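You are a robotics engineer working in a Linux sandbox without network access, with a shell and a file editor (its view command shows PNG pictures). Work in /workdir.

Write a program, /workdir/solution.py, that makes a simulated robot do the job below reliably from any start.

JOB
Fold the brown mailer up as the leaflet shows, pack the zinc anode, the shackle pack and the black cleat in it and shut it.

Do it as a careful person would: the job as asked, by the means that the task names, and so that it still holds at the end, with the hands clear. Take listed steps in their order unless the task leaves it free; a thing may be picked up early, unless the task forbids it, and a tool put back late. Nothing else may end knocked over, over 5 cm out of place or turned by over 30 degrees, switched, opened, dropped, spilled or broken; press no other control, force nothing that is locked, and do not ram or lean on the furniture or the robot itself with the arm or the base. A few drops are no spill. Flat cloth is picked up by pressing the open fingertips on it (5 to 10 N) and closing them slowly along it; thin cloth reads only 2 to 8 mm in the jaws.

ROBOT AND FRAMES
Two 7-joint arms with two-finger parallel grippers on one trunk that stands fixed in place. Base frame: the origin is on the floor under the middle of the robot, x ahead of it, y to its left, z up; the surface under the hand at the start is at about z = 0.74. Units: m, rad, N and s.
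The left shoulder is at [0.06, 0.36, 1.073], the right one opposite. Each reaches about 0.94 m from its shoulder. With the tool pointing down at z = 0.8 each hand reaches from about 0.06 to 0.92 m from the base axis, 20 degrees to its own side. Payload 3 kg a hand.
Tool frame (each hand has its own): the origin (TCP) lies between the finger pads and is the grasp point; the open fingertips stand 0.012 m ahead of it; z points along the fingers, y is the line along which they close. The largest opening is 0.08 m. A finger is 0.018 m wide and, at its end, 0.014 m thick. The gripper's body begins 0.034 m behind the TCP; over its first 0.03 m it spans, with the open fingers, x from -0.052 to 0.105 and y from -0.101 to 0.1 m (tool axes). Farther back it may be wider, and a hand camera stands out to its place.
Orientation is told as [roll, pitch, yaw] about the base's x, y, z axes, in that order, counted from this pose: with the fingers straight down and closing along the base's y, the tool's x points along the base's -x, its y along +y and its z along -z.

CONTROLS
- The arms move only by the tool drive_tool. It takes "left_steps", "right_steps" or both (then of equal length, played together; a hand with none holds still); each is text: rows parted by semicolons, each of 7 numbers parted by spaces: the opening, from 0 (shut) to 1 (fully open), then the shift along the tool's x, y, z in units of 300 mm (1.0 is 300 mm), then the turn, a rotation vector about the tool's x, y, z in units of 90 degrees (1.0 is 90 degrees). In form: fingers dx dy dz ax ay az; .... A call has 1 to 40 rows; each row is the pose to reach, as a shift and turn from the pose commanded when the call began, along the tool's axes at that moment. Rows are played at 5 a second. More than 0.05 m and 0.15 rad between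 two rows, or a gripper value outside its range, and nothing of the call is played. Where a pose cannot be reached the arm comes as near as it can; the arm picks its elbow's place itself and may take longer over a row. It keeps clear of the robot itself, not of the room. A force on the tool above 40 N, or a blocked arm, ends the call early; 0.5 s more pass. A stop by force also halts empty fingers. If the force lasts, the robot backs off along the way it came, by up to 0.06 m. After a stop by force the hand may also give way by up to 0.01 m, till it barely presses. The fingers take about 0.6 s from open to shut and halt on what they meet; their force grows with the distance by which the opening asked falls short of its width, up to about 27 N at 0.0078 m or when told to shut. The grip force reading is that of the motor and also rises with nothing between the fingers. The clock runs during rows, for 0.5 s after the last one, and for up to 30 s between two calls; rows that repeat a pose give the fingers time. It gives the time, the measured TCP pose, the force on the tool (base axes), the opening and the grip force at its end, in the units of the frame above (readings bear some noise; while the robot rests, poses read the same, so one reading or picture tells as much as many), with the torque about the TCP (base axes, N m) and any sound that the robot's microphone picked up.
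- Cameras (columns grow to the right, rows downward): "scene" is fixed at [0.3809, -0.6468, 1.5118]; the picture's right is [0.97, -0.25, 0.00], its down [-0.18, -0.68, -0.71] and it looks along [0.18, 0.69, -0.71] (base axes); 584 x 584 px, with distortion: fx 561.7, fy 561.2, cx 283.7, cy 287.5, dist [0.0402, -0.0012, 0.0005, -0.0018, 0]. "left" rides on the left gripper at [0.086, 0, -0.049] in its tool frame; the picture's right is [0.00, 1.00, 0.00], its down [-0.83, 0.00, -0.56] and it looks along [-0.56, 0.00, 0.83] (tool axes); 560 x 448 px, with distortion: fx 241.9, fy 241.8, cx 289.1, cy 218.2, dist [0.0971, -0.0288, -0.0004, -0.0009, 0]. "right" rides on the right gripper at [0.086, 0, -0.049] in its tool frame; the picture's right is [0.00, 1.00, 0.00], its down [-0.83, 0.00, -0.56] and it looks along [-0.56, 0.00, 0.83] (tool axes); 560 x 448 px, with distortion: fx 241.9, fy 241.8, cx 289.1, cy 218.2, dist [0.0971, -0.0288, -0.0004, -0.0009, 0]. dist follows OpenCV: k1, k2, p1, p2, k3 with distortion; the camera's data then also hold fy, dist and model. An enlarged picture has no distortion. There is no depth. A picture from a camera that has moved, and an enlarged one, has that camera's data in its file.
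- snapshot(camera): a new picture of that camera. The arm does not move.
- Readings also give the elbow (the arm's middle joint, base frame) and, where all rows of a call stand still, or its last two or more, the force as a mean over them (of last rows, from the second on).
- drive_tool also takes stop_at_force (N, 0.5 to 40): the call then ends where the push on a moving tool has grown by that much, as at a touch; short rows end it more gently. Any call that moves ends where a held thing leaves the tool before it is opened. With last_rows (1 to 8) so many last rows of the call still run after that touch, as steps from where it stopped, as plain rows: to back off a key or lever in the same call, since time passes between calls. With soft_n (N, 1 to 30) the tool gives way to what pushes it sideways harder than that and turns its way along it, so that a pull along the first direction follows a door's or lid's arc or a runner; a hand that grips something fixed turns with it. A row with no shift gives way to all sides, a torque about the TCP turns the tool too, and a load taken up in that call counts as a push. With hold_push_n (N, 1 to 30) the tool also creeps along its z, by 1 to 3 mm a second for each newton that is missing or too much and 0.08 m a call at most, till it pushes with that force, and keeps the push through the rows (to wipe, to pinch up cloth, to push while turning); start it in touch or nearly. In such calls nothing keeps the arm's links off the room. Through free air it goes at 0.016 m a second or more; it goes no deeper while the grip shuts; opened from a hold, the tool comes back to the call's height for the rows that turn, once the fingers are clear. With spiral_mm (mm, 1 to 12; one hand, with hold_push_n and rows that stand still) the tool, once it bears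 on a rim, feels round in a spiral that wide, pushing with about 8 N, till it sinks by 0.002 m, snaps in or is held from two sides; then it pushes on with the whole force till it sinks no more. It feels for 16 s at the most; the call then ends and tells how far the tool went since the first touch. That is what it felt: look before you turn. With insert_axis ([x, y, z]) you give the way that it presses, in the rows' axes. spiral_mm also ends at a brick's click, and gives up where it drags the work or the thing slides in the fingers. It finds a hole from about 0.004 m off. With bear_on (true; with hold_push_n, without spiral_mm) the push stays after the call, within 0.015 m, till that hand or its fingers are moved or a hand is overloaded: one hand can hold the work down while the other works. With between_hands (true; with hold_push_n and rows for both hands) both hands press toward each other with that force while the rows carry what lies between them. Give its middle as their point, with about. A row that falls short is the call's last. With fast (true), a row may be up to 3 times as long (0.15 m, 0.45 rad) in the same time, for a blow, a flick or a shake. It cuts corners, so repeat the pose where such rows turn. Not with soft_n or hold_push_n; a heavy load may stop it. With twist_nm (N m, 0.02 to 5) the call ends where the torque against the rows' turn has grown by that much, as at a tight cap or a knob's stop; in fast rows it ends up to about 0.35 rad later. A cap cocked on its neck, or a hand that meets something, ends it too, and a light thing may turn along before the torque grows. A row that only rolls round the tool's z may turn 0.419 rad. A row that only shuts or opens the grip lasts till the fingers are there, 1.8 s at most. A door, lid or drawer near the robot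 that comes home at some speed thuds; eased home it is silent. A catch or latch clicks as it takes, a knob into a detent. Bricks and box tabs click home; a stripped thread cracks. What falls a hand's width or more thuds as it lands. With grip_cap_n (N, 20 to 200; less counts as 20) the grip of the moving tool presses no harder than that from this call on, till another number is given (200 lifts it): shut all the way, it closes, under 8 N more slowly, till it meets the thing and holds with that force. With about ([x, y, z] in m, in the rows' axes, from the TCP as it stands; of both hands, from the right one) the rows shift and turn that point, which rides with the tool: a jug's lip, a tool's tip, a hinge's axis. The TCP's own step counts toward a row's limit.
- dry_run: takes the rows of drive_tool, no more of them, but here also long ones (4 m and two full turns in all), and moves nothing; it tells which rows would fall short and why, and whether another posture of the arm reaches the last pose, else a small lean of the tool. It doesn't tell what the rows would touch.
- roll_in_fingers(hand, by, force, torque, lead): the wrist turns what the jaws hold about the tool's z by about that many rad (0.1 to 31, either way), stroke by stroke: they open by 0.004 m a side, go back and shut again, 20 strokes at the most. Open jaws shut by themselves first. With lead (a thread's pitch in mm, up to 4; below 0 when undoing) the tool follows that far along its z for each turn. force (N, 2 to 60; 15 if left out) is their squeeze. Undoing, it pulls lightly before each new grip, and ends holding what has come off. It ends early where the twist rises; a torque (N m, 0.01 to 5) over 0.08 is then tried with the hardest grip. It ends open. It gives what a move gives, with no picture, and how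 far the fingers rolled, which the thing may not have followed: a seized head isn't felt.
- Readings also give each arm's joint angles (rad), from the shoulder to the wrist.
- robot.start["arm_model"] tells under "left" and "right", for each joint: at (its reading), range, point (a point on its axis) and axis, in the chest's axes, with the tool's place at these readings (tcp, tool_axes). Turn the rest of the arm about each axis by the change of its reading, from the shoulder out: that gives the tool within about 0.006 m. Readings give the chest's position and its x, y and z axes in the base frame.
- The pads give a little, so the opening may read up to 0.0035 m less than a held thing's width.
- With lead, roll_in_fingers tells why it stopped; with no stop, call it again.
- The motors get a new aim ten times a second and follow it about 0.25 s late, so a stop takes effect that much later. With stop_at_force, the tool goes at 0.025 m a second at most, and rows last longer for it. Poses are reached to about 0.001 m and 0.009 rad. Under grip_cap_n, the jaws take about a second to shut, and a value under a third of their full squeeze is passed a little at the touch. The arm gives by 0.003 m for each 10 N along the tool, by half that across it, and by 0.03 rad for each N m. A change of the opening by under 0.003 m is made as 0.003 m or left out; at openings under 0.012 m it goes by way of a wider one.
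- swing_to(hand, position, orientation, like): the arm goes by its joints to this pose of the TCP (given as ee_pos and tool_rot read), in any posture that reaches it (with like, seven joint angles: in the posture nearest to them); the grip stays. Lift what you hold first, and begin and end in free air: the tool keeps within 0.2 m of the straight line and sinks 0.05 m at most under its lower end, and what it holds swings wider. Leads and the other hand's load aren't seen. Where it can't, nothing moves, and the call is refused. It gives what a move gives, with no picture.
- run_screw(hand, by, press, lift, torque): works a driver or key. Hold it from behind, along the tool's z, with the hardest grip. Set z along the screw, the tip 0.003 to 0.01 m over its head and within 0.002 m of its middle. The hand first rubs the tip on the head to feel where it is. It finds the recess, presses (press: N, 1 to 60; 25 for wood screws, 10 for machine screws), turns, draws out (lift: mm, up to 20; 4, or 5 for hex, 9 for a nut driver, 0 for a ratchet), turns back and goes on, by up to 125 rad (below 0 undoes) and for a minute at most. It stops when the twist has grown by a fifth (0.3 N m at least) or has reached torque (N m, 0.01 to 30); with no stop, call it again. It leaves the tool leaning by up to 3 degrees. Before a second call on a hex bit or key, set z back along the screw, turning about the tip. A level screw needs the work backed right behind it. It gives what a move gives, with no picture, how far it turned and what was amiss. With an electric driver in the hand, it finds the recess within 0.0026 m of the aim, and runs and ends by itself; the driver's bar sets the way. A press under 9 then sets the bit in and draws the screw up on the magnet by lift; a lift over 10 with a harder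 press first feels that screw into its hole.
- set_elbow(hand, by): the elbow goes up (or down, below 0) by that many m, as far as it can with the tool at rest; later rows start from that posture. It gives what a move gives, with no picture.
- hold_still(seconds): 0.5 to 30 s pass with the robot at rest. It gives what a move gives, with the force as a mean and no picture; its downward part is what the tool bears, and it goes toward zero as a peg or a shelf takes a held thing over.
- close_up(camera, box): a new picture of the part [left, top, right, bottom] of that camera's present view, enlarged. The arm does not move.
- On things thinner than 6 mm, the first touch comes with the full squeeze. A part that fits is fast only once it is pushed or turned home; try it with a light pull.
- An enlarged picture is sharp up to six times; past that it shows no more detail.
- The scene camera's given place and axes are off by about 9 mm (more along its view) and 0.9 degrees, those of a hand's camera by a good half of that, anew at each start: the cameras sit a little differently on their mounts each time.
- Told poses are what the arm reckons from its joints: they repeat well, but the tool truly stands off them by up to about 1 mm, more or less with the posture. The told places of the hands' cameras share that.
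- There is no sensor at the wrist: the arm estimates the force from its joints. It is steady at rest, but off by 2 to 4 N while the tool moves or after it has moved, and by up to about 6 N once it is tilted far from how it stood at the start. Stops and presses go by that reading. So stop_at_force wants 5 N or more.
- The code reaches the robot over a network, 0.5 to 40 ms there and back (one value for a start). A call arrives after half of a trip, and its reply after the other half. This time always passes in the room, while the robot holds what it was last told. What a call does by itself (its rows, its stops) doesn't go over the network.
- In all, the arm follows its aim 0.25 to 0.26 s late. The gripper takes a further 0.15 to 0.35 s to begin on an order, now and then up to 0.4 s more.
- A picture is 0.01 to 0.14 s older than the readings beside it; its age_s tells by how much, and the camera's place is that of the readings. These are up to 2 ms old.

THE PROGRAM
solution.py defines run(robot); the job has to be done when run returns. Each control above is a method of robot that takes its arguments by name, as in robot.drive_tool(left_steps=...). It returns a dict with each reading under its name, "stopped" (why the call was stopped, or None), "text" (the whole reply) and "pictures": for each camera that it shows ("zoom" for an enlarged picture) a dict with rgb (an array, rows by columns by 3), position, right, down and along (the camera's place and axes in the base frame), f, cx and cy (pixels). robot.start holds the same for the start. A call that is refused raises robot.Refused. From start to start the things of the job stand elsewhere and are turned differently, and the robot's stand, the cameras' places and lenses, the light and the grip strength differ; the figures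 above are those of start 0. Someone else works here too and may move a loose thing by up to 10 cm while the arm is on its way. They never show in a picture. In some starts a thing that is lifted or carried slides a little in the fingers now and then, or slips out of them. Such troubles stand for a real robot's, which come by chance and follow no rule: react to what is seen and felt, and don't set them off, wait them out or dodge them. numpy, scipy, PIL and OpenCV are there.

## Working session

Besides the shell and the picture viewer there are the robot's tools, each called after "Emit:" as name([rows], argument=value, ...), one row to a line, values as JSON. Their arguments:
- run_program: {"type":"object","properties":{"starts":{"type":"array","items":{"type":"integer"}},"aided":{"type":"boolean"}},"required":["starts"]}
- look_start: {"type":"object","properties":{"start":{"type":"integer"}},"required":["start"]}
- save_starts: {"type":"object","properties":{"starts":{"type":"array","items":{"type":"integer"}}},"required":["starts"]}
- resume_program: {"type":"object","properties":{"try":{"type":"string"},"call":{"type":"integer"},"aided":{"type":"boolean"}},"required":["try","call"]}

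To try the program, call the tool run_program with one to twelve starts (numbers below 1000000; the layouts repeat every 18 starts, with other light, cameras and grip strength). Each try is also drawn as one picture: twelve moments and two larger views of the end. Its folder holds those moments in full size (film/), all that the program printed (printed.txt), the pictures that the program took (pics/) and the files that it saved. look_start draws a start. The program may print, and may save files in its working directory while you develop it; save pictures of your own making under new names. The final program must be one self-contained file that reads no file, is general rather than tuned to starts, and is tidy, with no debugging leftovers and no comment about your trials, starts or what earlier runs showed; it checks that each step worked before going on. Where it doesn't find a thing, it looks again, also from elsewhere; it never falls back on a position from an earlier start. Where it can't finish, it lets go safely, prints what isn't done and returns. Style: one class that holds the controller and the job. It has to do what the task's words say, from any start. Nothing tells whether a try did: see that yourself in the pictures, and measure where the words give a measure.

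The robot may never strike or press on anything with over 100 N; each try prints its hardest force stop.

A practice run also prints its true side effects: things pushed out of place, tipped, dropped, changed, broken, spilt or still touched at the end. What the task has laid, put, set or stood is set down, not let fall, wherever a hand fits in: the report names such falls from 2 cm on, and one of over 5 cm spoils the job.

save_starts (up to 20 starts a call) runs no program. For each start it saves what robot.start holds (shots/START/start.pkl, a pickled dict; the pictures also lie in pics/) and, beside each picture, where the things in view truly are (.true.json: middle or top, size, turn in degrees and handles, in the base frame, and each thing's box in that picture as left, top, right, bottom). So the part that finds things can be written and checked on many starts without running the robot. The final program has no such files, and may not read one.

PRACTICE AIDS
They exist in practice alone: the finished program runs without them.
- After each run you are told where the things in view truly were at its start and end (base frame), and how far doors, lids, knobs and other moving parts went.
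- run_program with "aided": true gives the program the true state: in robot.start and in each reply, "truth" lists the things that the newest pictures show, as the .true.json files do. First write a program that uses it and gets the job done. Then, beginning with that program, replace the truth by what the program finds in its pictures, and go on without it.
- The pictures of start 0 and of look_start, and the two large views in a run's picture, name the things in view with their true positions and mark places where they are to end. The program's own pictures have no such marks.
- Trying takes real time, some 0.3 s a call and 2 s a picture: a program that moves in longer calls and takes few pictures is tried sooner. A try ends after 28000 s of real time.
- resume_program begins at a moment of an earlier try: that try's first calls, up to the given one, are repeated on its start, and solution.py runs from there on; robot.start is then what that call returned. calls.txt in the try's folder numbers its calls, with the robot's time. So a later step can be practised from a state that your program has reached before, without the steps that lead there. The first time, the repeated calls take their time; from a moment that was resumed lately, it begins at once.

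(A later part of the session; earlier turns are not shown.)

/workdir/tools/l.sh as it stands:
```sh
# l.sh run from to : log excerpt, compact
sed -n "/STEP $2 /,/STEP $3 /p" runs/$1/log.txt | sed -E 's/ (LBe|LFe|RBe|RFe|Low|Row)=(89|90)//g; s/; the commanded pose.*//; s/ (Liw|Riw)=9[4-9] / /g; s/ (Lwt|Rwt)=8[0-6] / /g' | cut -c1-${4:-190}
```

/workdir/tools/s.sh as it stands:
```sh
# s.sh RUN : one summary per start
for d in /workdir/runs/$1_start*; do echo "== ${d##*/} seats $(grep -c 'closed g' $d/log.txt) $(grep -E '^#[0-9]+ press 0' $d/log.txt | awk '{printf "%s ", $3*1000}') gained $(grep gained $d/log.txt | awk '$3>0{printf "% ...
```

Emit:
run_program(starts=[40,42,43,45,46,47,48,49], aided=true)

```text
start 40: the program ran to its end; ended at 887 s after 407 calls; force stops 0; side effects: none; picture: runs/055_start40/film.png
truly, at the start (base frame, m): brown mailer middle [0.549, -0.066, 0.741], turned -50.0 degrees; zinc anode middle [0.525, 0.265, 0.748], turned -14.0 degrees; brown mailer inside top [0.552, -0.063, 0.743], turned -50.0 degrees; shackle pack middle [0.518, -0.314, 0.748], turned -106.0 degrees; black cleat middle [0.48, 0.361, 0.748], turned -79.0 degrees; brown mailer right front ear middle [0.557, -0.207, 0.741], turned to -0.0 degrees (shut 90.0, open 0.0); brown mailer right wall top middle [0.651, -0.189, 0.741], turned to 0.0 degrees (shut 90.0, open 0.0); brown mailer right outer wall middle [0.629, -0.162, 0.741], turned to -0.0 degrees (shut 90.0, open 0.0); brown mailer right inner wall middle [0.673, -0.216, 0.741], turned to 0.0 degrees (shut 90.0, open 0.0); brown mailer front wall middle [0.483, -0.12, 0.741], turned to 0.0 degrees (shut 90.0, open 0.0); brown mailer right back ear middle [0.686, -0.1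, 0.741], turned to 0.0 degrees (shut 90.0, open 0.0); brown mailer left lid wing middle [0.613, 0.123, 0.741], turned to 0.0 degrees (shut 90.0, open 0.0); brown mailer left back ear middle [0.542, 0.075, 0.741], turned to 0.0 degrees (shut 90.0, open 0.0); brown mailer left inner wall middle [0.426, 0.084, 0.741], turned to 0.0 degrees (shut 90.0, open 0.0); brown mailer left wall top middle [0.447, 0.057, 0.741], turned to 0.0 degrees (shut 90.0, open 0.0); brown mailer back wall middle [0.615, -0.012, 0.741], turned to -0.0 degrees (shut 90.0, open 0.0)
truly, at the end (base frame, m): brown mailer middle [0.546, 0.011, 0.741], turned -92.0 degrees; zinc anode middle [0.555, 0.021, 0.751], turned -1.0 degrees; brown mailer inside top [0.55, 0.011, 0.743], turned -92.0 degrees; shackle pack middle [0.551, -0.023, 0.751], turned 178.0 degrees; black cleat middle [0.554, 0.055, 0.751], turned -2.0 degrees; wing nut middle [0.515, 0.48, 0.751], turned -90.0 degrees; green fin core middle [0.424, 0.509, 0.749], turned -90.0 degrees; brown mailer left wall top middle [0.549, 0.101, 0.805], turned to 83.0 degrees (shut 90.0, open 0.0); glass cloth middle [0.475, -0.536, 0.757], its own corners [[0.55, -0.486, 0.743], [0.516, -0.606, 0.741], [0.542, -0.646, 0.758], [0.341, -0.476, 0.742]], 33% lying open; wing nut middle [0.575, 0.48, 0.751], turned -75.0 degrees; brown mailer right wall top middle [0.544, -0.08, 0.805], turned to 82.3 degrees (shut 90.0, open 0.0); brown mailer left outer wall middle [0.549, 0.104, 0.773], turned to 89.6 degrees (shut 90.0, open 0.0); red pouring cup middle [0.655, 0.448, 0.77], turned -90.0 degrees; brown mailer left lid wing middle [0.549, 0.092, 0.78], turned to 92.5 degrees (shut 90.0, open 0.0); brown mailer left inner wall middle [0.548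, 0.097, 0.774], turned to 96.3 degrees (shut 90.0, open 0.0); brown mailer right outer wall middle [0.544, -0.083, 0.773], turned to 89.6 degrees (shut 90.0, open 0.0)
truly, parts that move: brown mailer right front ear turns from 90 (shut) to 0 (open) degrees: -0 at the start, -12.8 to 148.7 on the way, 89.5 at the end; brown mailer right wall top turns from 90 (shut) to 0 (open) degrees: 0 at the start, -0.4 to 99 on the way, 82.3 at the end; brown mailer right outer wall turns from 90 (shut) to 0 (open) degrees: -0 at the start, -1.5 to 90.3 on the way, 89.6 at the end; brown mailer right inner wall turns from 90 (shut) to 0 (open) degrees: 0 at the start, 0 to 106.4 on the way, 97 at the end; brown mailer front wall turns from 90 (shut) to 0 (open) degrees: 0 at the start, -0.1 to 141.1 on the way, 89.4 at the end; brown mailer right back ear turns from 90 (shut) to 0 (open) degrees: 0 at the start, -5.4 to 141.5 on the way, 89.5 at the end; brown mailer left lid wing turns from 90 (shut) to 0 (open) degrees: 0 at the start, 0 to 159.3 on the way, 92.5 at the end; brown mailer left back ear turns from 90 (shut) to 0 (open) degrees: 0 at the start, -5.4 to 139.1 on the way, 89.5 at the end
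The mailer is folded, packed and shut.

start 42: the program ran to its end; ended at 893 s after 410 calls; force stops 1, the hardest at 40 N; side effects: none; picture: runs/055_start42/film.png
truly, at the start (base frame, m): brown mailer middle [0.501, -0.023, 0.741], turned -154.0 degrees; zinc anode middle [0.551, 0.382, 0.748], turned -148.0 degrees; brown mailer inside top [0.503, -0.027, 0.743], turned -154.0 degrees; shackle pack middle [0.552, -0.381, 0.748], turned 128.0 degrees; black cleat middle [0.717, 0.338, 0.748], turned -39.0 degrees; brown mailer left front ear middle [0.567, 0.102, 0.741], turned to -0.0 degrees (shut 90.0, open 0.0); red pouring cup middle [0.655, 0.498, 0.77], turned -90.0 degrees; brown mailer lid middle [0.576, -0.176, 0.741], turned to -0.0 degrees (shut 90.0, open 0.0); wing nut middle [0.515, 0.53, 0.751], turned -90.0 degrees; brown mailer back wall middle [0.539, -0.1, 0.741], turned to -0.0 degrees (shut 90.0, open 0.0); wing nut middle [0.575, 0.53, 0.751], turned -75.0 degrees; brown mailer left lid wing middle [0.67, -0.13, 0.741], turned to 0.0 degrees (shut 90.0, open 0.0); brown mailer tuck flap middle [0.611, -0.248, 0.741], turned to -0.0 degrees (shut 90.0, open 0.0); brown mailer left back ear middle [0.641, -0.049, 0.741], turned to 0.0 degrees (shut 90.0, open 0.0); brown mailer front wall middle [0.464, 0.053, 0.741], turned to 0.0 degrees (shut 90.0, open 0.0); brown mailer right lid wing middle [0.481, -0.222, 0.741], turned to 0.0 degrees (shut 90.0, open 0.0)
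truly, at the end (base frame, m): brown mailer middle [0.539, 0.048, 0.741], turned -91.0 degrees; zinc anode middle [0.544, 0.057, 0.751], turned 179.0 degrees; black cleat middle [0.548, 0.091, 0.751], turned -2.0 degrees; brown mailer left wall top middle [0.541, 0.138, 0.805], turned to 80.2 degrees (shut 90.0, open 0.0); glass cloth middle [0.475, -0.486, 0.757], its own corners [[0.55, -0.436, 0.743], [0.516, -0.556, 0.741], [0.542, -0.596, 0.758], [0.341, -0.426, 0.742]], 33% lying open; brown mailer left outer wall middle [0.541, 0.142, 0.773], turned to 89.6 degrees (shut 90.0, open 0.0); brown mailer left lid wing middle [0.541, 0.129, 0.78], turned to 92.8 degrees (shut 90.0, open 0.0); brown mailer left inner wall middle [0.541, 0.135, 0.775], turned to 99.0 degrees (shut 90.0, open 0.0); wing nut middle [0.515, 0.53, 0.751], turned -90.0 degrees; green fin core middle [0.424, 0.559, 0.749], turned -90.0 degrees; brown mailer lid middle [0.539, 0.048, 0.803], turned to 90.4 degrees (shut 90.0, open 0.0); brown mailer right wall top middle [0.536, -0.042, 0.805], turned to 84.1 degrees (shut 90.0, open 0.0); red pouring cup middle [0.655, 0.498, 0.77], turned -90.0 degrees; brown mailer front wall middle [0.484, 0.05, 0.773], turned to 89.5 degrees (shut 90.0, open 0.0); pigment pot middle [0.675, -0.47, 0.76], turned -90.0 degrees; brown mailer right front ear middle [0.506, -0.041, 0.772], turned to 89.5 degrees (shut 90.0, open 0.0)
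truly, parts that move: brown mailer left front ear turns from 90 (shut) to 0 (open) degrees: -0 at the start, -11 to 149.7 on the way, 89.5 at the end; brown mailer lid turns from 90 (shut) to 0 (open) degrees: -0 at the start, -1.3 to 90.4 on the way, 90.4 at the end; brown mailer back wall turns from 90 (shut) to 0 (open) degrees: -0 at the start, -0 to 138.9 on the way, 90.8 at the end; brown mailer left lid wing turns from 90 (shut) to 0 (open) degrees: 0 at the start, 0 to 169.3 on the way, 92.8 at the end; brown mailer tuck flap turns from 90 (shut) to 0 (open) degrees: -0 at the start, -0.6 to 115.9 on the way, 89.2 at the end; brown mailer left back ear turns from 90 (shut) to 0 (open) degrees: 0 at the start, -6.3 to 141.6 on the way, 89.5 at the end; brown mailer front wall turns from 90 (shut) to 0 (open) degrees: 0 at the start, 0 to 140.2 on the way, 89.5 at the end; brown mailer right lid wing turns from 90 (shut) to 0 (open) degrees: 0 at the start, -0.4 to 165.7 on the way, 91.5 at the end
The mailer is folded, packed and shut.

start 43: the program ran to its end; ended at 915 s after 416 calls; force stops 0; side effects: none; picture: runs/055_start43/film.png
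truly, at the start (base frame, m): brown mailer middle [0.474, 0.091, 0.741], turned -88.0 degrees; zinc anode middle [0.645, 0.358, 0.748], turned 114.0 degrees; brown mailer inside top [0.478, 0.091, 0.743], turned -88.0 degrees; shackle pack middle [0.714, -0.195, 0.748], turned 116.0 degrees; black cleat middle [0.738, 0.454, 0.748], turned 46.0 degrees; brown mailer right lid wing middle [0.647, -0.009, 0.741], turned to 0.0 degrees (shut 90.0, open 0.0); wing nut middle [0.565, 0.58, 0.751], turned -90.0 degrees; brown mailer right back ear middle [0.561, -0.02, 0.741], turned to 0.0 degrees (shut 90.0, open 0.0); green fin core middle [0.474, 0.609, 0.749], turned -90.0 degrees; wing nut middle [0.625, 0.58, 0.751], turned -75.0 degrees; brown mailer lid middle [0.643, 0.096, 0.741], turned to -0.0 degrees (shut 90.0, open 0.0); red pouring cup middle [0.705, 0.548, 0.77], turned -90.0 degrees; brown mailer back wall middle [0.559, 0.094, 0.741], turned to -0.0 degrees (shut 90.0, open 0.0); brown mailer tuck flap middle [0.723, 0.099, 0.741], turned to -0.0 degrees (shut 90.0, open 0.0); brown mailer left inner wall middle [0.467, 0.285, 0.741], turned to 0.0 degrees (shut 90.0, open 0.0); brown mailer right outer wall middle [0.478, -0.034, 0.741], turned to -0.0 degrees (shut 90.0, open 0.0)
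truly, at the end (base frame, m): brown mailer middle [0.545, 0.03, 0.741], turned -91.0 degrees; black cleat middle [0.553, 0.073, 0.751], turned -1.0 degrees; glass cloth middle [0.525, -0.436, 0.757], its own corners [[0.6, -0.386, 0.743], [0.566, -0.506, 0.741], [0.592, -0.546, 0.758], [0.391, -0.376, 0.742]], 33% lying open; brown mailer left wall top middle [0.546, 0.12, 0.805], turned to 81.6 degrees (shut 90.0, open 0.0); brown mailer left outer wall middle [0.546, 0.124, 0.773], turned to 89.6 degrees (shut 90.0, open 0.0); brown mailer left inner wall middle [0.546, 0.116, 0.775], turned to 97.7 degrees (shut 90.0, open 0.0); brown mailer right wall top middle [0.544, -0.06, 0.805], turned to 81.8 degrees (shut 90.0, open 0.0); brown mailer right outer wall middle [0.544, -0.063, 0.773], turned to 89.6 degrees (shut 90.0, open 0.0); brown mailer right lid wing middle [0.545, -0.051, 0.78], turned to 92.2 degrees (shut 90.0, open 0.0); brown mailer lid middle [0.545, 0.03, 0.803], turned to 90.2 degrees (shut 90.0, open 0.0); wing nut middle [0.565, 0.58, 0.751], turned -90.0 degrees; brown mailer front wall middle [0.491, 0.031, 0.773], turned to 89.3 degrees (shut 90.0, open 0.0); green fin core middle [0.474, 0.609, 0.749], turned -90.0 degrees; pigment pot middle [0.725, -0.42, 0.76], turned -90.0 degrees; wing nut middle [0.625, 0.58, 0.751], turned -75.0 degrees; resin bottle middle [0.73, -0.505, 0.781], turned -90.0 degrees
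truly, parts that move: brown mailer right lid wing turns from 90 (shut) to 0 (open) degrees: 0 at the start, -0.7 to 163.7 on the way, 92.2 at the end; brown mailer right back ear turns from 90 (shut) to 0 (open) degrees: 0 at the start, -5.3 to 140.1 on the way, 89.5 at the end; brown mailer lid turns from 90 (shut) to 0 (open) degrees: -0 at the start, -0.9 to 90.2 on the way, 90.2 at the end; brown mailer back wall turns from 90 (shut) to 0 (open) degrees: -0 at the start, -0 to 138.2 on the way, 91 at the end; brown mailer tuck flap turns from 90 (shut) to 0 (open) degrees: -0 at the start, -0.8 to 115.7 on the way, 89.4 at the end; brown mailer left inner wall turns from 90 (shut) to 0 (open) degrees: 0 at the start, 0 to 109.3 on the way, 97.7 at the end; brown mailer right outer wall turns from 90 (shut) to 0 (open) degrees: -0 at the start, -1.3 to 89.9 on the way, 89.6 at the end; brown mailer left wall top turns from 90 (shut) to 0 (open) degrees: 0 at the start, 0 to 92.8 on the way, 81.6 at the end
The mailer is folded, packed and shut.

start 45: the program ran to its end; ended at 84 s after 48 calls; force stops 0; side effects: none; picture: runs/055_start45/film.png
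truly, at the start (base frame, m): brown mailer middle [0.566, 0.165, 0.741], turned 172.0 degrees; zinc anode middle [0.475, 0.434, 0.748], turned 17.0 degrees; brown mailer inside top [0.565, 0.161, 0.743], turned 172.0 degrees; shackle pack middle [0.411, -0.134, 0.748], turned 6.0 degrees; black cleat middle [0.565, 0.359, 0.748], turned -46.0 degrees; brown mailer tuck flap middle [0.533, -0.083, 0.741], turned to -0.0 degrees (shut 90.0, open 0.0); brown mailer right lid wing middle [0.439, 0.011, 0.741], turned to 0.0 degrees (shut 90.0, open 0.0); brown mailer lid middle [0.544, -0.003, 0.741], turned to -0.0 degrees (shut 90.0, open 0.0); wing nut middle [0.515, 0.53, 0.751], turned -90.0 degrees; green fin core middle [0.424, 0.559, 0.749], turned -90.0 degrees; brown mailer back wall middle [0.555, 0.08, 0.741], turned to -0.0 degrees (shut 90.0, open 0.0); wing nut middle [0.575, 0.53, 0.751], turned -75.0 degrees; brown mailer right back ear middle [0.442, 0.097, 0.741], turned to 0.0 degrees (shut 90.0, open 0.0); brown mailer left lid wing middle [0.648, -0.017, 0.741], turned to 0.0 degrees (shut 90.0, open 0.0); brown mailer right front ear middle [0.464, 0.263, 0.741], turned to -0.0 degrees (shut 90.0, open 0.0); red pouring cup middle [0.655, 0.498, 0.77], turned -90.0 degrees
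truly, at the end (base frame, m): brown mailer middle [0.566, 0.165, 0.741], turned 172.0 degrees; zinc anode middle [0.475, 0.434, 0.748], turned 17.0 degrees; brown mailer inside top [0.565, 0.161, 0.743], turned 172.0 degrees; shackle pack middle [0.411, -0.134, 0.748], turned 6.0 degrees; black cleat middle [0.565, 0.359, 0.748], turned -46.0 degrees; brown mailer right front ear middle [0.464, 0.263, 0.741], turned to -0.0 degrees (shut 90.0, open 0.0); glass cloth middle [0.475, -0.486, 0.757], its own corners [[0.55, -0.436, 0.743], [0.516, -0.556, 0.741], [0.542, -0.596, 0.758], [0.341, -0.426, 0.742]], 33% lying open; brown mailer right wall top middle [0.407, 0.186, 0.741], turned to 0.0 degrees (shut 90.0, open 0.0); brown mailer right outer wall middle [0.442, 0.181, 0.741], turned to -0.0 degrees (shut 90.0, open 0.0); brown mailer right inner wall middle [0.373, 0.191, 0.741], turned to 0.0 degrees (shut 90.0, open 0.0); brown mailer front wall middle [0.577, 0.249, 0.741], turned to 0.0 degrees (shut 90.0, open 0.0); wing nut middle [0.515, 0.53, 0.751], turned -90.0 degrees; green fin core middle [0.424, 0.559, 0.749], turned -90.0 degrees; brown mailer right back ear middle [0.442, 0.097, 0.741], turned to 0.0 degrees (shut 90.0, open 0.0); wing nut middle [0.575, 0.53, 0.751], turned -75.0 degrees; red pouring cup middle [0.655, 0.498, 0.77], turned -90.0 degrees
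truly, parts that move: brown mailer tuck flap turns from 90 (shut) to 0 (open) degrees: -0 at the start, -0 to -0 on the way, -0 at the end; brown mailer right lid wing turns from 90 (shut) to 0 (open) degrees: 0 at the start, 0 to 0 on the way, 0 at the end; brown mailer lid turns from 90 (shut) to 0 (open) degrees: -0 at the start, -0 to -0 on the way, -0 at the end; brown mailer back wall turns from 90 (shut) to 0 (open) degrees: -0 at the start, -0 to -0 on the way, -0 at the end; brown mailer right back ear turns from 90 (shut) to 0 (open) degrees: 0 at the start, 0 to 0 on the way, 0 at the end; brown mailer left lid wing turns from 90 (shut) to 0 (open) degrees: 0 at the start, 0 to 0 on the way, 0 at the end; brown mailer right front ear turns from 90 (shut) to 0 (open) degrees: -0 at the start, -0 to -0 on the way, -0 at the end; brown mailer right wall top turns from 90 (shut) to 0 (open) degrees: 0 at the start, 0 to 0 on the way, 0 at the end
Stopped, because a pose is out of reach. Not done: raise the front wall; raise the back wall; turn in the right ears; turn in the left ears; lock the left side; lock the right side; pack the zinc anode; pack the shackle pack; pack the black cleat; fold the lid's right wing; fold the lid's left wing; shut the lid.

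start 46: the program ran to its end; ended at 875 s after 404 calls; force stops 0; side effects: none; picture: runs/055_start46/film.png
truly, at the start (base frame, m): brown mailer middle [0.59, -0.002, 0.741], turned -90.0 degrees; zinc anode middle [0.448, 0.302, 0.748], turned -159.0 degrees; brown mailer inside top [0.594, -0.002, 0.743], turned -90.0 degrees; shackle pack middle [0.516, -0.316, 0.748], turned 101.0 degrees; black cleat middle [0.468, 0.173, 0.748], turned -102.0 degrees; brown mailer right inner wall middle [0.589, -0.196, 0.741], turned to 0.0 degrees (shut 90.0, open 0.0); brown mailer right wall top middle [0.589, -0.162, 0.741], turned to 0.0 degrees (shut 90.0, open 0.0); brown mailer right outer wall middle [0.59, -0.127, 0.741], turned to -0.0 degrees (shut 90.0, open 0.0); brown mailer right back ear middle [0.674, -0.116, 0.741], turned to 0.0 degrees (shut 90.0, open 0.0); brown mailer right front ear middle [0.505, -0.116, 0.741], turned to -0.0 degrees (shut 90.0, open 0.0); brown mailer right lid wing middle [0.759, -0.107, 0.741], turned to 0.0 degrees (shut 90.0, open 0.0); brown mailer left inner wall middle [0.59, 0.192, 0.741], turned to 0.0 degrees (shut 90.0, open 0.0); brown mailer left wall top middle [0.59, 0.158, 0.741], turned to 0.0 degrees (shut 90.0, open 0.0); brown mailer left front ear middle [0.506, 0.112, 0.741], turned to -0.0 degrees (shut 90.0, open 0.0); brown mailer left outer wall middle [0.59, 0.123, 0.741], turned to -0.0 degrees (shut 90.0, open 0.0); brown mailer back wall middle [0.675, -0.002, 0.741], turned to -0.0 degrees (shut 90.0, open 0.0)
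truly, at the end (base frame, m): brown mailer middle [0.542, 0.007, 0.741], turned -94.0 degrees; zinc anode middle [0.545, 0.015, 0.751], turned 176.0 degrees; black cleat middle [0.552, 0.048, 0.751], turned -5.0 degrees; green fin core middle [0.474, 0.509, 0.749], turned -90.0 degrees; brown mailer left wall top middle [0.548, 0.097, 0.805], turned to 80.8 degrees (shut 90.0, open 0.0); wing nut middle [0.565, 0.48, 0.751], turned -90.0 degrees; brown mailer right wall top middle [0.536, -0.083, 0.805], turned to 84.2 degrees (shut 90.0, open 0.0); glass cloth middle [0.525, -0.536, 0.757], its own corners [[0.6, -0.486, 0.743], [0.566, -0.606, 0.741], [0.592, -0.646, 0.758], [0.391, -0.476, 0.742]], 33% lying open; brown mailer left outer wall middle [0.549, 0.1, 0.773], turned to 89.6 degrees (shut 90.0, open 0.0); brown mailer left lid wing middle [0.548, 0.088, 0.78], turned to 92.6 degrees (shut 90.0, open 0.0); brown mailer right outer wall middle [0.535, -0.086, 0.773], turned to 89.6 degrees (shut 90.0, open 0.0); wing nut middle [0.625, 0.48, 0.751], turned -75.0 degrees; brown mailer right lid wing middle [0.537, -0.075, 0.78], turned to 90.5 degrees (shut 90.0, open 0.0); red pouring cup middle [0.705, 0.448, 0.77], turned -90.0 degrees; brass bush middle [0.56, 0.575, 0.749], turned -90.0 degrees; white vent tube middle [0.705, 0.502, 0.775], turned -90.0 degrees
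truly, parts that move: brown mailer right inner wall turns from 90 (shut) to 0 (open) degrees: 0 at the start, 0 to 100.5 on the way, 95.1 at the end; brown mailer right wall top turns from 90 (shut) to 0 (open) degrees: 0 at the start, -0.4 to 98.6 on the way, 84.2 at the end; brown mailer right outer wall turns from 90 (shut) to 0 (open) degrees: -0 at the start, -1.8 to 90 on the way, 89.6 at the end; brown mailer right back ear turns from 90 (shut) to 0 (open) degrees: 0 at the start, -6 to 141.8 on the way, 89.5 at the end; brown mailer right front ear turns from 90 (shut) to 0 (open) degrees: -0 at the start, -13.5 to 147.4 on the way, 89.5 at the end; brown mailer right lid wing turns from 90 (shut) to 0 (open) degrees: 0 at the start, -0.4 to 165.9 on the way, 90.5 at the end; brown mailer left inner wall turns from 90 (shut) to 0 (open) degrees: 0 at the start, 0 to 108.8 on the way, 98.5 at the end; brown mailer left wall top turns from 90 (shut) to 0 (open) degrees: 0 at the start, 0 to 96.4 on the way, 80.8 at the end
The mailer is folded, packed and shut.

start 47: the program ran to its end; ended at 878 s after 413 calls; force stops 1, the hardest at 40 N; side effects: none; picture: runs/055_start47/film.png
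truly, at the start (base frame, m): brown mailer middle [0.493, 0.004, 0.741], turned -118.0 degrees; zinc anode middle [0.596, 0.254, 0.748], turned -46.0 degrees; brown mailer inside top [0.497, 0.002, 0.743], turned -118.0 degrees; shackle pack middle [0.499, -0.3, 0.748], turned -27.0 degrees; black cleat middle [0.695, 0.254, 0.748], turned 136.0 degrees; brown mailer left front ear middle [0.473, 0.144, 0.741], turned to -0.0 degrees (shut 90.0, open 0.0); brown mailer left inner wall middle [0.585, 0.175, 0.741], turned to 0.0 degrees (shut 90.0, open 0.0); brown mailer left wall top middle [0.569, 0.145, 0.741], turned to 0.0 degrees (shut 90.0, open 0.0); brown mailer right lid wing middle [0.593, -0.169, 0.741], turned to 0.0 degrees (shut 90.0, open 0.0); brown mailer left outer wall middle [0.552, 0.114, 0.741], turned to -0.0 degrees (shut 90.0, open 0.0); brown mailer right back ear middle [0.514, -0.136, 0.741], turned to 0.0 degrees (shut 90.0, open 0.0); brown mailer right wall top middle [0.418, -0.137, 0.741], turned to 0.0 degrees (shut 90.0, open 0.0); brown mailer right inner wall middle [0.402, -0.167, 0.741], turned to 0.0 degrees (shut 90.0, open 0.0); brown mailer right outer wall middle [0.434, -0.106, 0.741], turned to -0.0 degrees (shut 90.0, open 0.0); wing nut middle [0.515, 0.48, 0.751], turned -90.0 degrees; brown mailer lid middle [0.643, -0.076, 0.741], turned to -0.0 degrees (shut 90.0, open 0.0)
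truly, at the end (base frame, m): brown mailer middle [0.544, 0.012, 0.741], turned -92.0 degrees; zinc anode middle [0.55, 0.021, 0.751], turned -3.0 degrees; shackle pack middle [0.549, -0.022, 0.751], turned -1.0 degrees; black cleat middle [0.552, 0.055, 0.751], turned 178.0 degrees; wing nut middle [0.515, 0.48, 0.751], turned -90.0 degrees; brown mailer left wall top middle [0.547, 0.102, 0.805], turned to 80.9 degrees (shut 90.0, open 0.0); green fin core middle [0.424, 0.509, 0.749], turned -90.0 degrees; glass cloth middle [0.475, -0.536, 0.757], its own corners [[0.55, -0.486, 0.743], [0.516, -0.606, 0.741], [0.542, -0.646, 0.758], [0.341, -0.476, 0.742]], 33% lying open; wing nut middle [0.575, 0.48, 0.751], turned -75.0 degrees; brown mailer right wall top middle [0.541, -0.078, 0.805], turned to 82.4 degrees (shut 90.0, open 0.0); brown mailer left outer wall middle [0.547, 0.106, 0.773], turned to 89.6 degrees (shut 90.0, open 0.0); red pouring cup middle [0.655, 0.448, 0.77], turned -90.0 degrees; brown mailer left lid wing middle [0.547, 0.093, 0.78], turned to 92.9 degrees (shut 90.0, open 0.0); brown mailer left inner wall middle [0.547, 0.099, 0.775], turned to 98.3 degrees (shut 90.0, open 0.0); brown mailer right front ear middle [0.511, -0.077, 0.772], turned to 89.5 degrees (shut 90.0, open 0.0); brown mailer right outer wall middle [0.541, -0.081, 0.773], turned to 89.6 degrees (shut 90.0, open 0.0)
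truly, parts that move: brown mailer left front ear turns from 90 (shut) to 0 (open) degrees: -0 at the start, -11.9 to 147.8 on the way, 89.5 at the end; brown mailer left inner wall turns from 90 (shut) to 0 (open) degrees: 0 at the start, 0 to 109.6 on the way, 98.3 at the end; brown mailer left wall top turns from 90 (shut) to 0 (open) degrees: 0 at the start, 0 to 91.4 on the way, 80.9 at the end; brown mailer right lid wing turns from 90 (shut) to 0 (open) degrees: 0 at the start, -0.7 to 159.6 on the way, 92.6 at the end; brown mailer left outer wall turns from 90 (shut) to 0 (open) degrees: -0 at the start, -0 to 90.4 on the way, 89.6 at the end; brown mailer right back ear turns from 90 (shut) to 0 (open) degrees: 0 at the start, -6.5 to 143.2 on the way, 89.5 at the end; brown mailer right wall top turns from 90 (shut) to 0 (open) degrees: 0 at the start, -0.4 to 98.6 on the way, 82.4 at the end; brown mailer right inner wall turns from 90 (shut) to 0 (open) degrees: 0 at the start, 0 to 107.1 on the way, 96.9 at the end
The mailer is folded, packed and shut.

start 48: the program ran to its end; ended at 899 s after 406 calls; force stops 0; side effects: none; picture: runs/055_start48/film.png
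truly, at the start (base frame, m): brown mailer middle [0.611, 0.034, 0.741], turned -125.0 degrees; zinc anode middle [0.504, 0.241, 0.748], turned -25.0 degrees; brown mailer inside top [0.615, 0.031, 0.743], turned -125.0 degrees; shackle pack middle [0.6, -0.266, 0.748], turned -81.0 degrees; black cleat middle [0.607, 0.264, 0.748], turned -175.0 degrees; brown mailer left front ear middle [0.608, 0.175, 0.741], turned to -0.0 degrees (shut 90.0, open 0.0); brown mailer front wall middle [0.542, 0.083, 0.741], turned to 0.0 degrees (shut 90.0, open 0.0); brown mailer left outer wall middle [0.684, 0.136, 0.741], turned to -0.0 degrees (shut 90.0, open 0.0); brown mailer right lid wing middle [0.689, -0.15, 0.741], turned to 0.0 degrees (shut 90.0, open 0.0); brown mailer left wall top middle [0.704, 0.164, 0.741], turned to 0.0 degrees (shut 90.0, open 0.0); brown mailer left inner wall middle [0.723, 0.192, 0.741], turned to 0.0 degrees (shut 90.0, open 0.0); brown mailer right back ear middle [0.614, -0.108, 0.741], turned to 0.0 degrees (shut 90.0, open 0.0); brown mailer right front ear middle [0.477, -0.011, 0.741], turned to -0.0 degrees (shut 90.0, open 0.0); brown mailer right inner wall middle [0.499, -0.125, 0.741], turned to 0.0 degrees (shut 90.0, open 0.0); brown mailer right wall top middle [0.519, -0.097, 0.741], turned to 0.0 degrees (shut 90.0, open 0.0); brown mailer right outer wall middle [0.539, -0.068, 0.741], turned to -0.0 degrees (shut 90.0, open 0.0)
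truly, at the end (base frame, m): brown mailer middle [0.545, 0.009, 0.741], turned -93.0 degrees; black cleat middle [0.553, 0.05, 0.751], turned 177.0 degrees; brown mailer left wall top middle [0.55, 0.099, 0.805], turned to 80.4 degrees (shut 90.0, open 0.0); brown mailer right wall top middle [0.54, -0.081, 0.805], turned to 82.7 degrees (shut 90.0, open 0.0); green fin core middle [0.524, 0.509, 0.749], turned -90.0 degrees; brown mailer left outer wall middle [0.55, 0.102, 0.773], turned to 89.6 degrees (shut 90.0, open 0.0); brown mailer left inner wall middle [0.549, 0.095, 0.775], turned to 98.9 degrees (shut 90.0, open 0.0); brown mailer left lid wing middle [0.55, 0.089, 0.78], turned to 94.7 degrees (shut 90.0, open 0.0); wing nut middle [0.615, 0.48, 0.751], turned -90.0 degrees; glass cloth middle [0.575, -0.536, 0.757], its own corners [[0.65, -0.486, 0.743], [0.616, -0.606, 0.741], [0.642, -0.646, 0.758], [0.441, -0.476, 0.742]], 33% lying open; brown mailer right outer wall middle [0.539, -0.085, 0.773], turned to 89.6 degrees (shut 90.0, open 0.0); brown mailer right lid wing middle [0.541, -0.073, 0.78], turned to 90.9 degrees (shut 90.0, open 0.0); wing nut middle [0.675, 0.48, 0.751], turned -75.0 degrees; brown mailer lid middle [0.545, 0.009, 0.803], turned to 90.4 degrees (shut 90.0, open 0.0); brown mailer front wall middle [0.49, 0.012, 0.773], turned to 89.4 degrees (shut 90.0, open 0.0); red pouring cup middle [0.755, 0.448, 0.77], turned -90.0 degrees
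truly, parts that move: brown mailer left front ear turns from 90 (shut) to 0 (open) degrees: -0 at the start, -11.2 to 150.4 on the way, 89.5 at the end; brown mailer front wall turns from 90 (shut) to 0 (open) degrees: 0 at the start, -0.1 to 140.3 on the way, 89.4 at the end; brown mailer left outer wall turns from 90 (shut) to 0 (open) degrees: -0 at the start, -0 to 90.4 on the way, 89.6 at the end; brown mailer right lid wing turns from 90 (shut) to 0 (open) degrees: 0 at the start, -0.3 to 165.6 on the way, 90.9 at the end; brown mailer left wall top turns from 90 (shut) to 0 (open) degrees: 0 at the start, 0 to 92.2 on the way, 80.4 at the end; brown mailer left inner wall turns from 90 (shut) to 0 (open) degrees: 0 at the start, -0.1 to 110.8 on the way, 98.9 at the end; brown mailer right back ear turns from 90 (shut) to 0 (open) degrees: 0 at the start, -5.7 to 139.4 on the way, 89.5 at the end; brown mailer right front ear turns from 90 (shut) to 0 (open) degrees: -0 at the start, -11.2 to 147.9 on the way, 89.5 at the end
The mailer is folded, packed and shut.

start 49: the program ran to its end; ended at 900 s after 406 calls; force stops 1, the hardest at 40 N; side effects: none; picture: runs/055_start49/film.png
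truly, at the start (base frame, m): brown mailer middle [0.55, 0.04, 0.741], turned 125.0 degrees; zinc anode middle [0.464, 0.41, 0.748], turned -45.0 degrees; brown mailer inside top [0.546, 0.037, 0.743], turned 125.0 degrees; shackle pack middle [0.706, -0.241, 0.748], turned -40.0 degrees; black cleat middle [0.655, 0.396, 0.748], turned -111.0 degrees; wing nut middle [0.565, 0.53, 0.751], turned -90.0 degrees; red pouring cup middle [0.705, 0.498, 0.77], turned -90.0 degrees; wing nut middle [0.625, 0.53, 0.751], turned -75.0 degrees; brown mailer left back ear middle [0.546, -0.102, 0.741], turned to 0.0 degrees (shut 90.0, open 0.0); brown mailer left lid wing middle [0.471, -0.144, 0.741], turned to 0.0 degrees (shut 90.0, open 0.0); brown mailer left inner wall middle [0.661, -0.119, 0.741], turned to 0.0 degrees (shut 90.0, open 0.0); brown mailer left wall top middle [0.641, -0.091, 0.741], turned to 0.0 degrees (shut 90.0, open 0.0); brown mailer left outer wall middle [0.621, -0.063, 0.741], turned to -0.0 degrees (shut 90.0, open 0.0); white vent tube middle [0.705, 0.552, 0.775], turned -90.0 degrees; green fin core middle [0.474, 0.559, 0.749], turned -90.0 degrees; brown mailer right front ear middle [0.553, 0.181, 0.741], turned to -0.0 degrees (shut 90.0, open 0.0)
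truly, at the end (base frame, m): brown mailer middle [0.545, 0.05, 0.741], turned -92.0 degrees; zinc anode middle [0.556, 0.06, 0.751], turned -1.0 degrees; brown mailer inside top [0.549, 0.05, 0.743], turned -92.0 degrees; shackle pack middle [0.553, 0.017, 0.751], turned -2.0 degrees; black cleat middle [0.551, 0.094, 0.751], turned -2.0 degrees; brown mailer left wall top middle [0.548, 0.14, 0.805], turned to 81.0 degrees (shut 90.0, open 0.0); glass cloth middle [0.525, -0.486, 0.757], its own corners [[0.6, -0.436, 0.743], [0.566, -0.556, 0.741], [0.592, -0.596, 0.758], [0.391, -0.426, 0.742]], 33% lying open; brown mailer left outer wall middle [0.548, 0.143, 0.773], turned to 89.6 degrees (shut 90.0, open 0.0); brown mailer left lid wing middle [0.548, 0.131, 0.78], turned to 92.7 degrees (shut 90.0, open 0.0); brown mailer left inner wall middle [0.548, 0.136, 0.775], turned to 98.3 degrees (shut 90.0, open 0.0); wing nut middle [0.565, 0.53, 0.751], turned -90.0 degrees; green fin core middle [0.474, 0.559, 0.749], turned -90.0 degrees; brown mailer lid middle [0.545, 0.05, 0.803], turned to 90.2 degrees (shut 90.0, open 0.0); brown mailer right wall top middle [0.542, -0.04, 0.805], turned to 86.6 degrees (shut 90.0, open 0.0); brown mailer front wall middle [0.49, 0.052, 0.773], turned to 89.3 degrees (shut 90.0, open 0.0); wing nut middle [0.625, 0.53, 0.751], turned -75.0 degrees
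truly, parts that move: brown mailer left back ear turns from 90 (shut) to 0 (open) degrees: 0 at the start, -5.6 to 140.5 on the way, 89.5 at the end; brown mailer left lid wing turns from 90 (shut) to 0 (open) degrees: 0 at the start, 0 to 159.5 on the way, 92.7 at the end; brown mailer left inner wall turns from 90 (shut) to 0 (open) degrees: 0 at the start, -0.1 to 109.8 on the way, 98.3 at the end; brown mailer left wall top turns from 90 (shut) to 0 (open) degrees: 0 at the start, 0 to 93.3 on the way, 81 at the end; brown mailer left outer wall turns from 90 (shut) to 0 (open) degrees: -0 at the start, -0 to 90.4 on the way, 89.6 at the end; brown mailer right front ear turns from 90 (shut) to 0 (open) degrees: -0 at the start, -11.9 to 149.9 on the way, 89.5 at the end; brown mailer right inner wall turns from 90 (shut) to 0 (open) degrees: 0 at the start, 0 to 106.1 on the way, 92.7 at the end; brown mailer right wall top turns from 90 (shut) to 0 (open) degrees: 0 at the start, -0.4 to 99.1 on the way, 86.6 at the end
The mailer is folded, packed and shut.
```

```bash
cd /workdir; bash tools/s.sh 055; head -20 runs/055_start45/log.txt | cut -c1-330
```

```text
== 055_start40 seats 3 3.5 6.5 8 5  gained 351 772 270 
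#38 RETRY the shackle pack was missed t68 true [0.444, -0.283, 0.748] 78.0 
== 055_start42 seats 4 3.5 6.5 5 5  gained 340 735 296 
#50 !! stopped in row 3 (right hand): the force on the tool passed its limit at 40 N (the readings are from after the  
#296 RETRY the shackle pack is not in the jaws t666 true [0.549, -0.379, 0.748] 111.0 
== 055_start43 seats 3 5 6.5 6.5 3.5  gained 352 768 272 
#27 RETRY the shackle pack was missed t53 true [0.749, -0.241, 0.748] 103.0 
#273 RETRY something slipped out of the jaws t622 
== 055_start45 seats 0  gained 
#18 !!  ['right hand out of reach, approached as far as the arm can: row 15 (row 15: the arm is stretched; short by 0.004 m and 0.017 rad)'] 
#18 RETRY a pose is out of reach t36  
#20 !!  ['right hand out of reach, approached as far as the arm can: row 1 (row 1: the arm is stretched; short by 0.013 m and 0.0 rad)'] 
#21 !!  ['right hand out of reach, approached as far as the arm can: row 1 (row 1: the arm would meet the other arm; short by 0.026 m and 0.0 rad)'] 
#24 !!  ['right hand out of reach, approached as far as the arm can: row 12 (row 12: the arm is stretched; short by 0.004 m and 0.0 rad)'] 
#24 RETRY a pose is out of reach t46  
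#26 !!  ['right hand out of reach, approached as far as the arm can: row 1 (row 1: the arm is stretched; short by 0.015 m and 0.0 rad)'] 
#27 !!  ['right hand out of reach, approached as far as the arm can: row 1 (row 1: the arm is stretched; short by 0.029 m and 0.0 rad)'] 
#30 !!  ['right hand out of reach, approached as far as the arm can: row 12 (row 12: the arm is stretched; short by 0.004 m and 0.0 rad)'] 
#30 RETRY a pose is out of reach t57  
#32 !!  ['right hand out of reach, approached as far as the arm can: row 1 (row 1: the arm is stretched; short by 0.015 m and 0.0 rad)'] 
#33 !!  ['right hand out of reach, approached as far as the arm can: row 1 (row 1: the arm is stretched; short by 0.029 m and 0.0 rad)'] 
#36 !!  ['right hand out of reach, approached as far as the arm can: row 12 (row 12: the arm is stretched; short by 0.004 m and 0.0 rad)'] 
#36 RETRY a pose is out of reach t67  
#38 !!  ['right hand out of reach, approached as far as the arm can: row 1 (row 1: the arm is stretched; short by 0.015 m and 0.0 rad)'] 
#39 !!  ['right hand out of reach, approached as far as the arm can: row 1 (row 1: the arm would meet the other arm; short by 0.029 m and 0.0 rad)'] 
#42 !!  ['right hand out of reach, approached as far as the arm can: row 12 (row 12: the arm is stretched; short by 0.004 m and 0.0 rad)'] 
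#42 RETRY a pose is out of reach t78  
#44 !!  ['right hand out of reach, approached as far as the arm can: row 1 (row 1: the arm is stretched; short by 0.015 m and 0.0 rad)'] 
#45 !!  ['right hand out of reach, approached as far as the arm can: row 1 (row 1: the arm would meet the other arm; short by 0.029 m and 0.0 rad)'] 
#47 FAILED a pose is out of reach t84  
== 055_start46 seats 3 3.5 6.5 3.5 3.5  gained 356 791 306 
#306 RETRY the black cleat was missed t681 true [0.74, 0.373, 0.748] 179.0 
#323 !! stopped in row 12 (left hand): the force on the tool changed by as much as was asked; the commanded pose now l  
== 055_start47 seats 6 3.5 6.5 5 3.5  gained 355 775 325 
#62 !! stopped in row 17 (right hand): the force on the tool passed its limit at 40 N (the readings are from after th  
== 055_start48 seats 3 5 6.5 3.5 3.5  gained 362 792 321 
#38 RETRY the shackle pack was missed t72 true [0.518, -0.287, 0.748] 99.0 
#44 MOVED shackle pack 0.97 [  0.518  -0.287 100.   ] t86 true [0.518, -0.287, 0.748] 99.0 
== 055_start49 seats 6 3.5 6.5 6.5 3.5  gained 353 772 319 
#234 !! stopped in row 2 (left hand): the force on the tool passed its limit at 40 N (the readings are from after the   
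#0 STEP 0 find the mailer and the items t0  |  | l(0 0 0) r(0 0 0)
#17 survey 0.77 edge 0.3280 mat [-0.308  0.43 ] leaflet 0.98 t29  | d(0.0 -0.5 0) -0.5 t0 at [0.566 0.165] 172.5 | l(1 -1 0) r(-0 -1 -1)
#17 spot zinc anode 0.85 [ 0.474  0.433 20.   ] t29 true [0.475, 0.434, 0.748] 17.0 | d(0.0 -0.5 0) -0.5 t0 | l(1 -1 0) r(-0 -1 -1)
#17 spot shackle pack 0.97 [ 0.413 -0.129 10.   ] t29 true [0.411, -0.134, 0.748] 6.0 | d(0.0 -0.5 0) -0.5 t0 | l(1 -1 0) r(-0 -1 -1)
#17 spot black cleat 0.95 [  0.562   0.356 130.   ] t29 true [0.565, 0.359, 0.748] 134.0 | d(0.0 -0.5 0) -0.5 t0 | l(1 -1 0) r(-0 -1 -1)
#17 STEP 1 raise the front wall t29  | d(0.0 -0.5 0) -0.5 t0 | l(1 -1 0) r(-0 -1 -1)
#18 !!  ['right hand out of reach, approached as far as the arm can: row 15 (row 15: the arm is stretched; short by 0.004 m and 0.017 rad)'] 
#18 RETRY a pose is out of reach t36  | d(0.0 -0.5 0) -0.5 t0 | l(-0 1 2) r(-1 -3 0)
#20 !!  ['right hand out of reach, approached as far as the arm can: row 1 (row 1: the arm is stretched; short by 0.013 m and 0.0 rad)'] 
#21 !!  ['right hand out of reach, approached as far as the arm can: row 1 (row 1: the arm would meet the other arm; short by 0.026 m and 0.0 rad)'] 
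#24 !!  ['right hand out of reach, approached as far as the arm can: row 12 (row 12: the arm is stretched; short by 0.004 m and 0.0 rad)'] 
#24 RETRY a pose is out of reach t46  | d(0.0 -0.5 0) -0.5 t0 | l(-2 -0 1) r(-1 -2 -0)
#26 !!  ['right hand out of reach, approached as far as the arm can: row 1 (row 1: the arm is stretched; short by 0.015 m and 0.0 rad)'] 
#27 !!  ['right hand out of reach, approached as far as the arm can: row 1 (row 1: the arm is stretched; short by 0.029 m and 0.0 rad)'] 
#30 !!  ['right hand out of reach, approached as far as the arm can: row 12 (row 12: the arm is stretched; short by 0.004 m and 0.0 rad)'] 
#30 RETRY a pose is out of reach t57  | d(0.0 -0.5 0) -0.5 t0 | l(-0 -1 2) r(-1 -1 0)
#32 !!  ['right hand out of reach, approached as far as the arm can: row 1 (row 1: the arm is stretched; short by 0.015 m and 0.0 rad)'] 
#33 !!  ['right hand out of reach, approached as far as the arm can: row 1 (row 1: the arm is stretched; short by 0.029 m and 0.0 rad)'] 
#36 !!  ['right hand out of reach, approached as far as the arm can: row 12 (row 12: the arm is stretched; short by 0.004 m and 0.0 rad)'] 
#36 RETRY a pose is out of reach t67  | d(0.0 -0.5 0) -0.5 t0 | l(0 0 0) r(-2 -2 1)
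```

```bash
cd /workdir && f() { awk -v a=$2 -v b=$3 '{n=substr($1,2)+0} n>=a && n<=b' runs/055_start$1/log.txt | sed -E 's/ (LBe|LFe|RBe|RFe|Low|Row|Bw|Fw|Liw|Riw|Lwt|Rwt)=-?[0-9]+//g; s/; the commanded pose.*//' | cut -c1-190; echo; }; f 42 44 62; sed -n 48,52p runs/055_start42/calls.txt | cut -c1-200; f 42 290 300; f 47 55 72; f 46 318 330; f 49 228 242 | cut -c1-120; cat tools/model.py | head -30
```

```text
#44 located 0.84 t80  | d(0.4 -0.2 0) 0.1 t0 at [ 0.501 -0.023] -154.1 | l(-0 -2 0) r(0 -0 1)
#49 off left [-0.  -0.4  3. ] [-3.1  1.4  6.5]
#50 !! stopped in row 3 (right hand): the force on the tool passed its limit at 40 N (the readings are from after the  
#54 located 0.70 t102  | d(0.5 0.4 1) 0.1 t0 at [ 0.5   -0.018] -154.1 | l(-0 -2 0) r(1 -0 -0)
#59 off left [ 0.3 -0.2  2.9] [-3.   0.   6.1]
#60 off left [1.3 0.8 2.6] [1.7 3.5 7.9]

48 91.8 s drive_tool
49 93.5 s drive_tool
50 94.6 s drive_tool
51 95.7 s drive_tool
52 98.5 s drive_tool
#291 found shackle pack 0.98 [  0.551  -0.382 127.771] t660 true [0.552, -0.381, 0.748] 128.0 | d(-0.9 -0.8 0) -0.0 t0 | l(-1 -1 -1) r(3 -1 -1)
#294 gripped 0.0391 t664 | d(-0.9 -0.8 0) -0.0 t0 | l(-0 -0 -1) r(2 2 2)
#295 !! stopped in row 3 (right hand): the held thing left the tool
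#296 RETRY the shackle pack is not in the jaws t666 true [0.549, -0.379, 0.748] 111.0 | d(-0.9 -0.8 0) -0.0 t0 | l(-0 -0 -1) r(1 -0 -0)

#56 located 0.76 t99  | d(0.2 -1.3 0) 0.1 t0 at [0.494 0.004] -118.1 | l(1 1 1) r(-2 0 -2)
#61 off left [0.  0.1 2.9] [-3.8  0.5  8.5]
#61 off right [0.2 0.  3.2] [-3.4 -1.8  7. ]
#62 !! stopped in row 17 (right hand): the force on the tool passed its limit at 40 N (the readings are from after th  
#66 located 0.64 t122  | d(-0.6 -1.9 1) -0.1 t0 at [0.392 0.012] -101.9 | l(-0 -1 0) r(-1 -0 0)
#68 located 0.76 t124  | d(-0.0 -1.2 1) 0.0 t0 at [0.391 0.013] -102.0 | l(-0 -2 1) r(-0 0 -1)

#320 gripped 0.0132 t705  | d(-1.0 -0.6 0) 0.2 t0 | l(-0 -0 2) r(-1 -1 -1)
#323 !! stopped in row 12 (left hand): the force on the tool changed by as much as was asked
#323 lowered 0.0132 0.0218 t715 | d(-1.0 -0.6 0) 0.2 t0 | l(-2 -0 0) r(-1 -0 1)
#328 located 0.93 t724 | d(-1.2 -0.6 0) 0.3 t0 at [0.541 0.006] -92.3 | l(-2 -0 -1) r(0 -0 -1)
#329 gained 306 t726 | d(-1.2 -0.6 0) 0.3 t0 | l(-0 1 -0) r(-3 0 -1)
#329 STEP 10 fold the lid's right wing t726 | d(-1.2 -0.6 0) 0.3 t0 | l(-0 1 -0) r(-3 0 -1)

#230 !! stopped in row 1 (left hand): the held thing left the tool
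#231 closed g0.0090 t557 lid=3 | d(0.3 -2.7 1) 0.1 t0 | l(-1 0 -0) r(2 1 2)
#232 off left [-0.  -0.5  3.9] [-2.8  1.9 10.1]
#233 off left [ 0.2 -0.8  9.9] [-7.6  4.3 23. ]
#233 pressed g0.0090 z0.0279 t559 lid=2 | d(0.3 -1.7 0) 0.1 t0 | l(-8 4 23) r(2 0 2)
#234 !! stopped in row 2 (left hand): the force on the tool passed its limit at 40 N (the readings are from after the   
#237 closed g0.0099 t564 lid=2 | d(-0.7 -1.7 1) 0.1 t0 | l(2 -3 -0) r(0 2 4)
#238 off left [ 0.8 -0.3  2.7] [ 0.6 -0.7  5.3]
#239 !!   ['heard: click, click']
#239 off left [ 0.9 -0.4  6.6] [-0.7  0.  14.9]
#239 pressed g0.0095 z0.0246 t566 lid=2 | d(0.3 -1.7 0) 0.1 t0 | l(-1 0 15) r(1 2 4)
#240 off left [ 0.9 -0.4  6.5] [ 1.7 -0.4 -0.2]
#241 off left [-1.   0.2 -6.5] [-0.4  0.7 -1.5]
#242 off left [-1.2 -0.9 -6.2] [ 0.2  0.9 -2.5]
#242 side done t571 | d(0.3 -0.7 1) 0.1 t0 | l(0 1 -2) r(0 -0 3)

"""Offline clearance model. World = base frame. Box frame: (c, M) with c on the table."""
import sys; sys.path.insert(0, '/workdir/tools')
import numpy as np, cv2
from kin import ARM, rodr
from scipy.spatial import cKDTree
R0 = np.diag([-1.0, 1.0, -1.0])
def unit(v): v = np.array(v, float); return v / np.linalg.norm(v)
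def rot(axis, deg): return rodr(unit(axis), np.radians(deg))
def frame(z, x):
    z = unit(z); x = np.array(x, float); x = unit(x - z * (x @ z))
    return np.stack([x, np.cross(z, x), z], 1)
def boxpts(x, y, z, d=0.004):
    g = [np.linspace(a, b, max(2, int(np.ceil(abs(b - a) / d)) + 1)) for a, b in (x, y, z)]
    X, Y, Z = np.meshgrid(*g, indexing='ij')
    m = np.zeros(X.shape, bool); m[[0, -1]] = 1; m[:, [0, -1]] = 1; m[:, :, [0, -1]] = 1
    return np.stack([X[m], Y[m], Z[m]], 1)
def cyl(r, z0, z1, d=0.005):
    a, z = np.meshgrid(np.arange(0, 6.283, d / r), np.arange(z0, z1 + 1e-6, d))
    return np.stack([r * np.cos(a).ravel(), r * np.sin(a).ravel(), z.ravel()], 1)
def taper(P, axis, z0, z1, s0, s1):
    P = P.copy(); P[:, axis] *= np.interp(P[:, 2], [z0, z1], [s0, s1]); return P
FIXED = {
    'body': taper(boxpts((-1e-3, 1e-3), (-0.103, 0.103), (-0.10, -0.034), 0.004)[:0], 0, 0, 1, 1, 1),
    'block': boxpts((-0.052, -0.028), (-0.015, 0.015), (-0.083, -0.043)),
    'cam': np.r_[boxpts((0.078, 0.112), (-0.014, 0.014), (-0.081, -0.046)), np.linspace([0.03, 0, -0.09], [0.09, 0, -0.07], 15)],
    'l7': np.r_[cyl(0.044, -0.155, -0.10), boxpts((-0.022, 0.022), (-0.09, 0.09), (-0.135, -0.105), 0.006)],
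    'l6': cyl(0.046, -0.29, -0.155, 0.008),
}
FIXED['body'] = taper(boxpts((-0.032, 0.032), (-0.103, 0.103), (-0.10, -0.034)), 0, -0.075, -0.034, 1, 0.018 / 0.032)
def hand(g):
```

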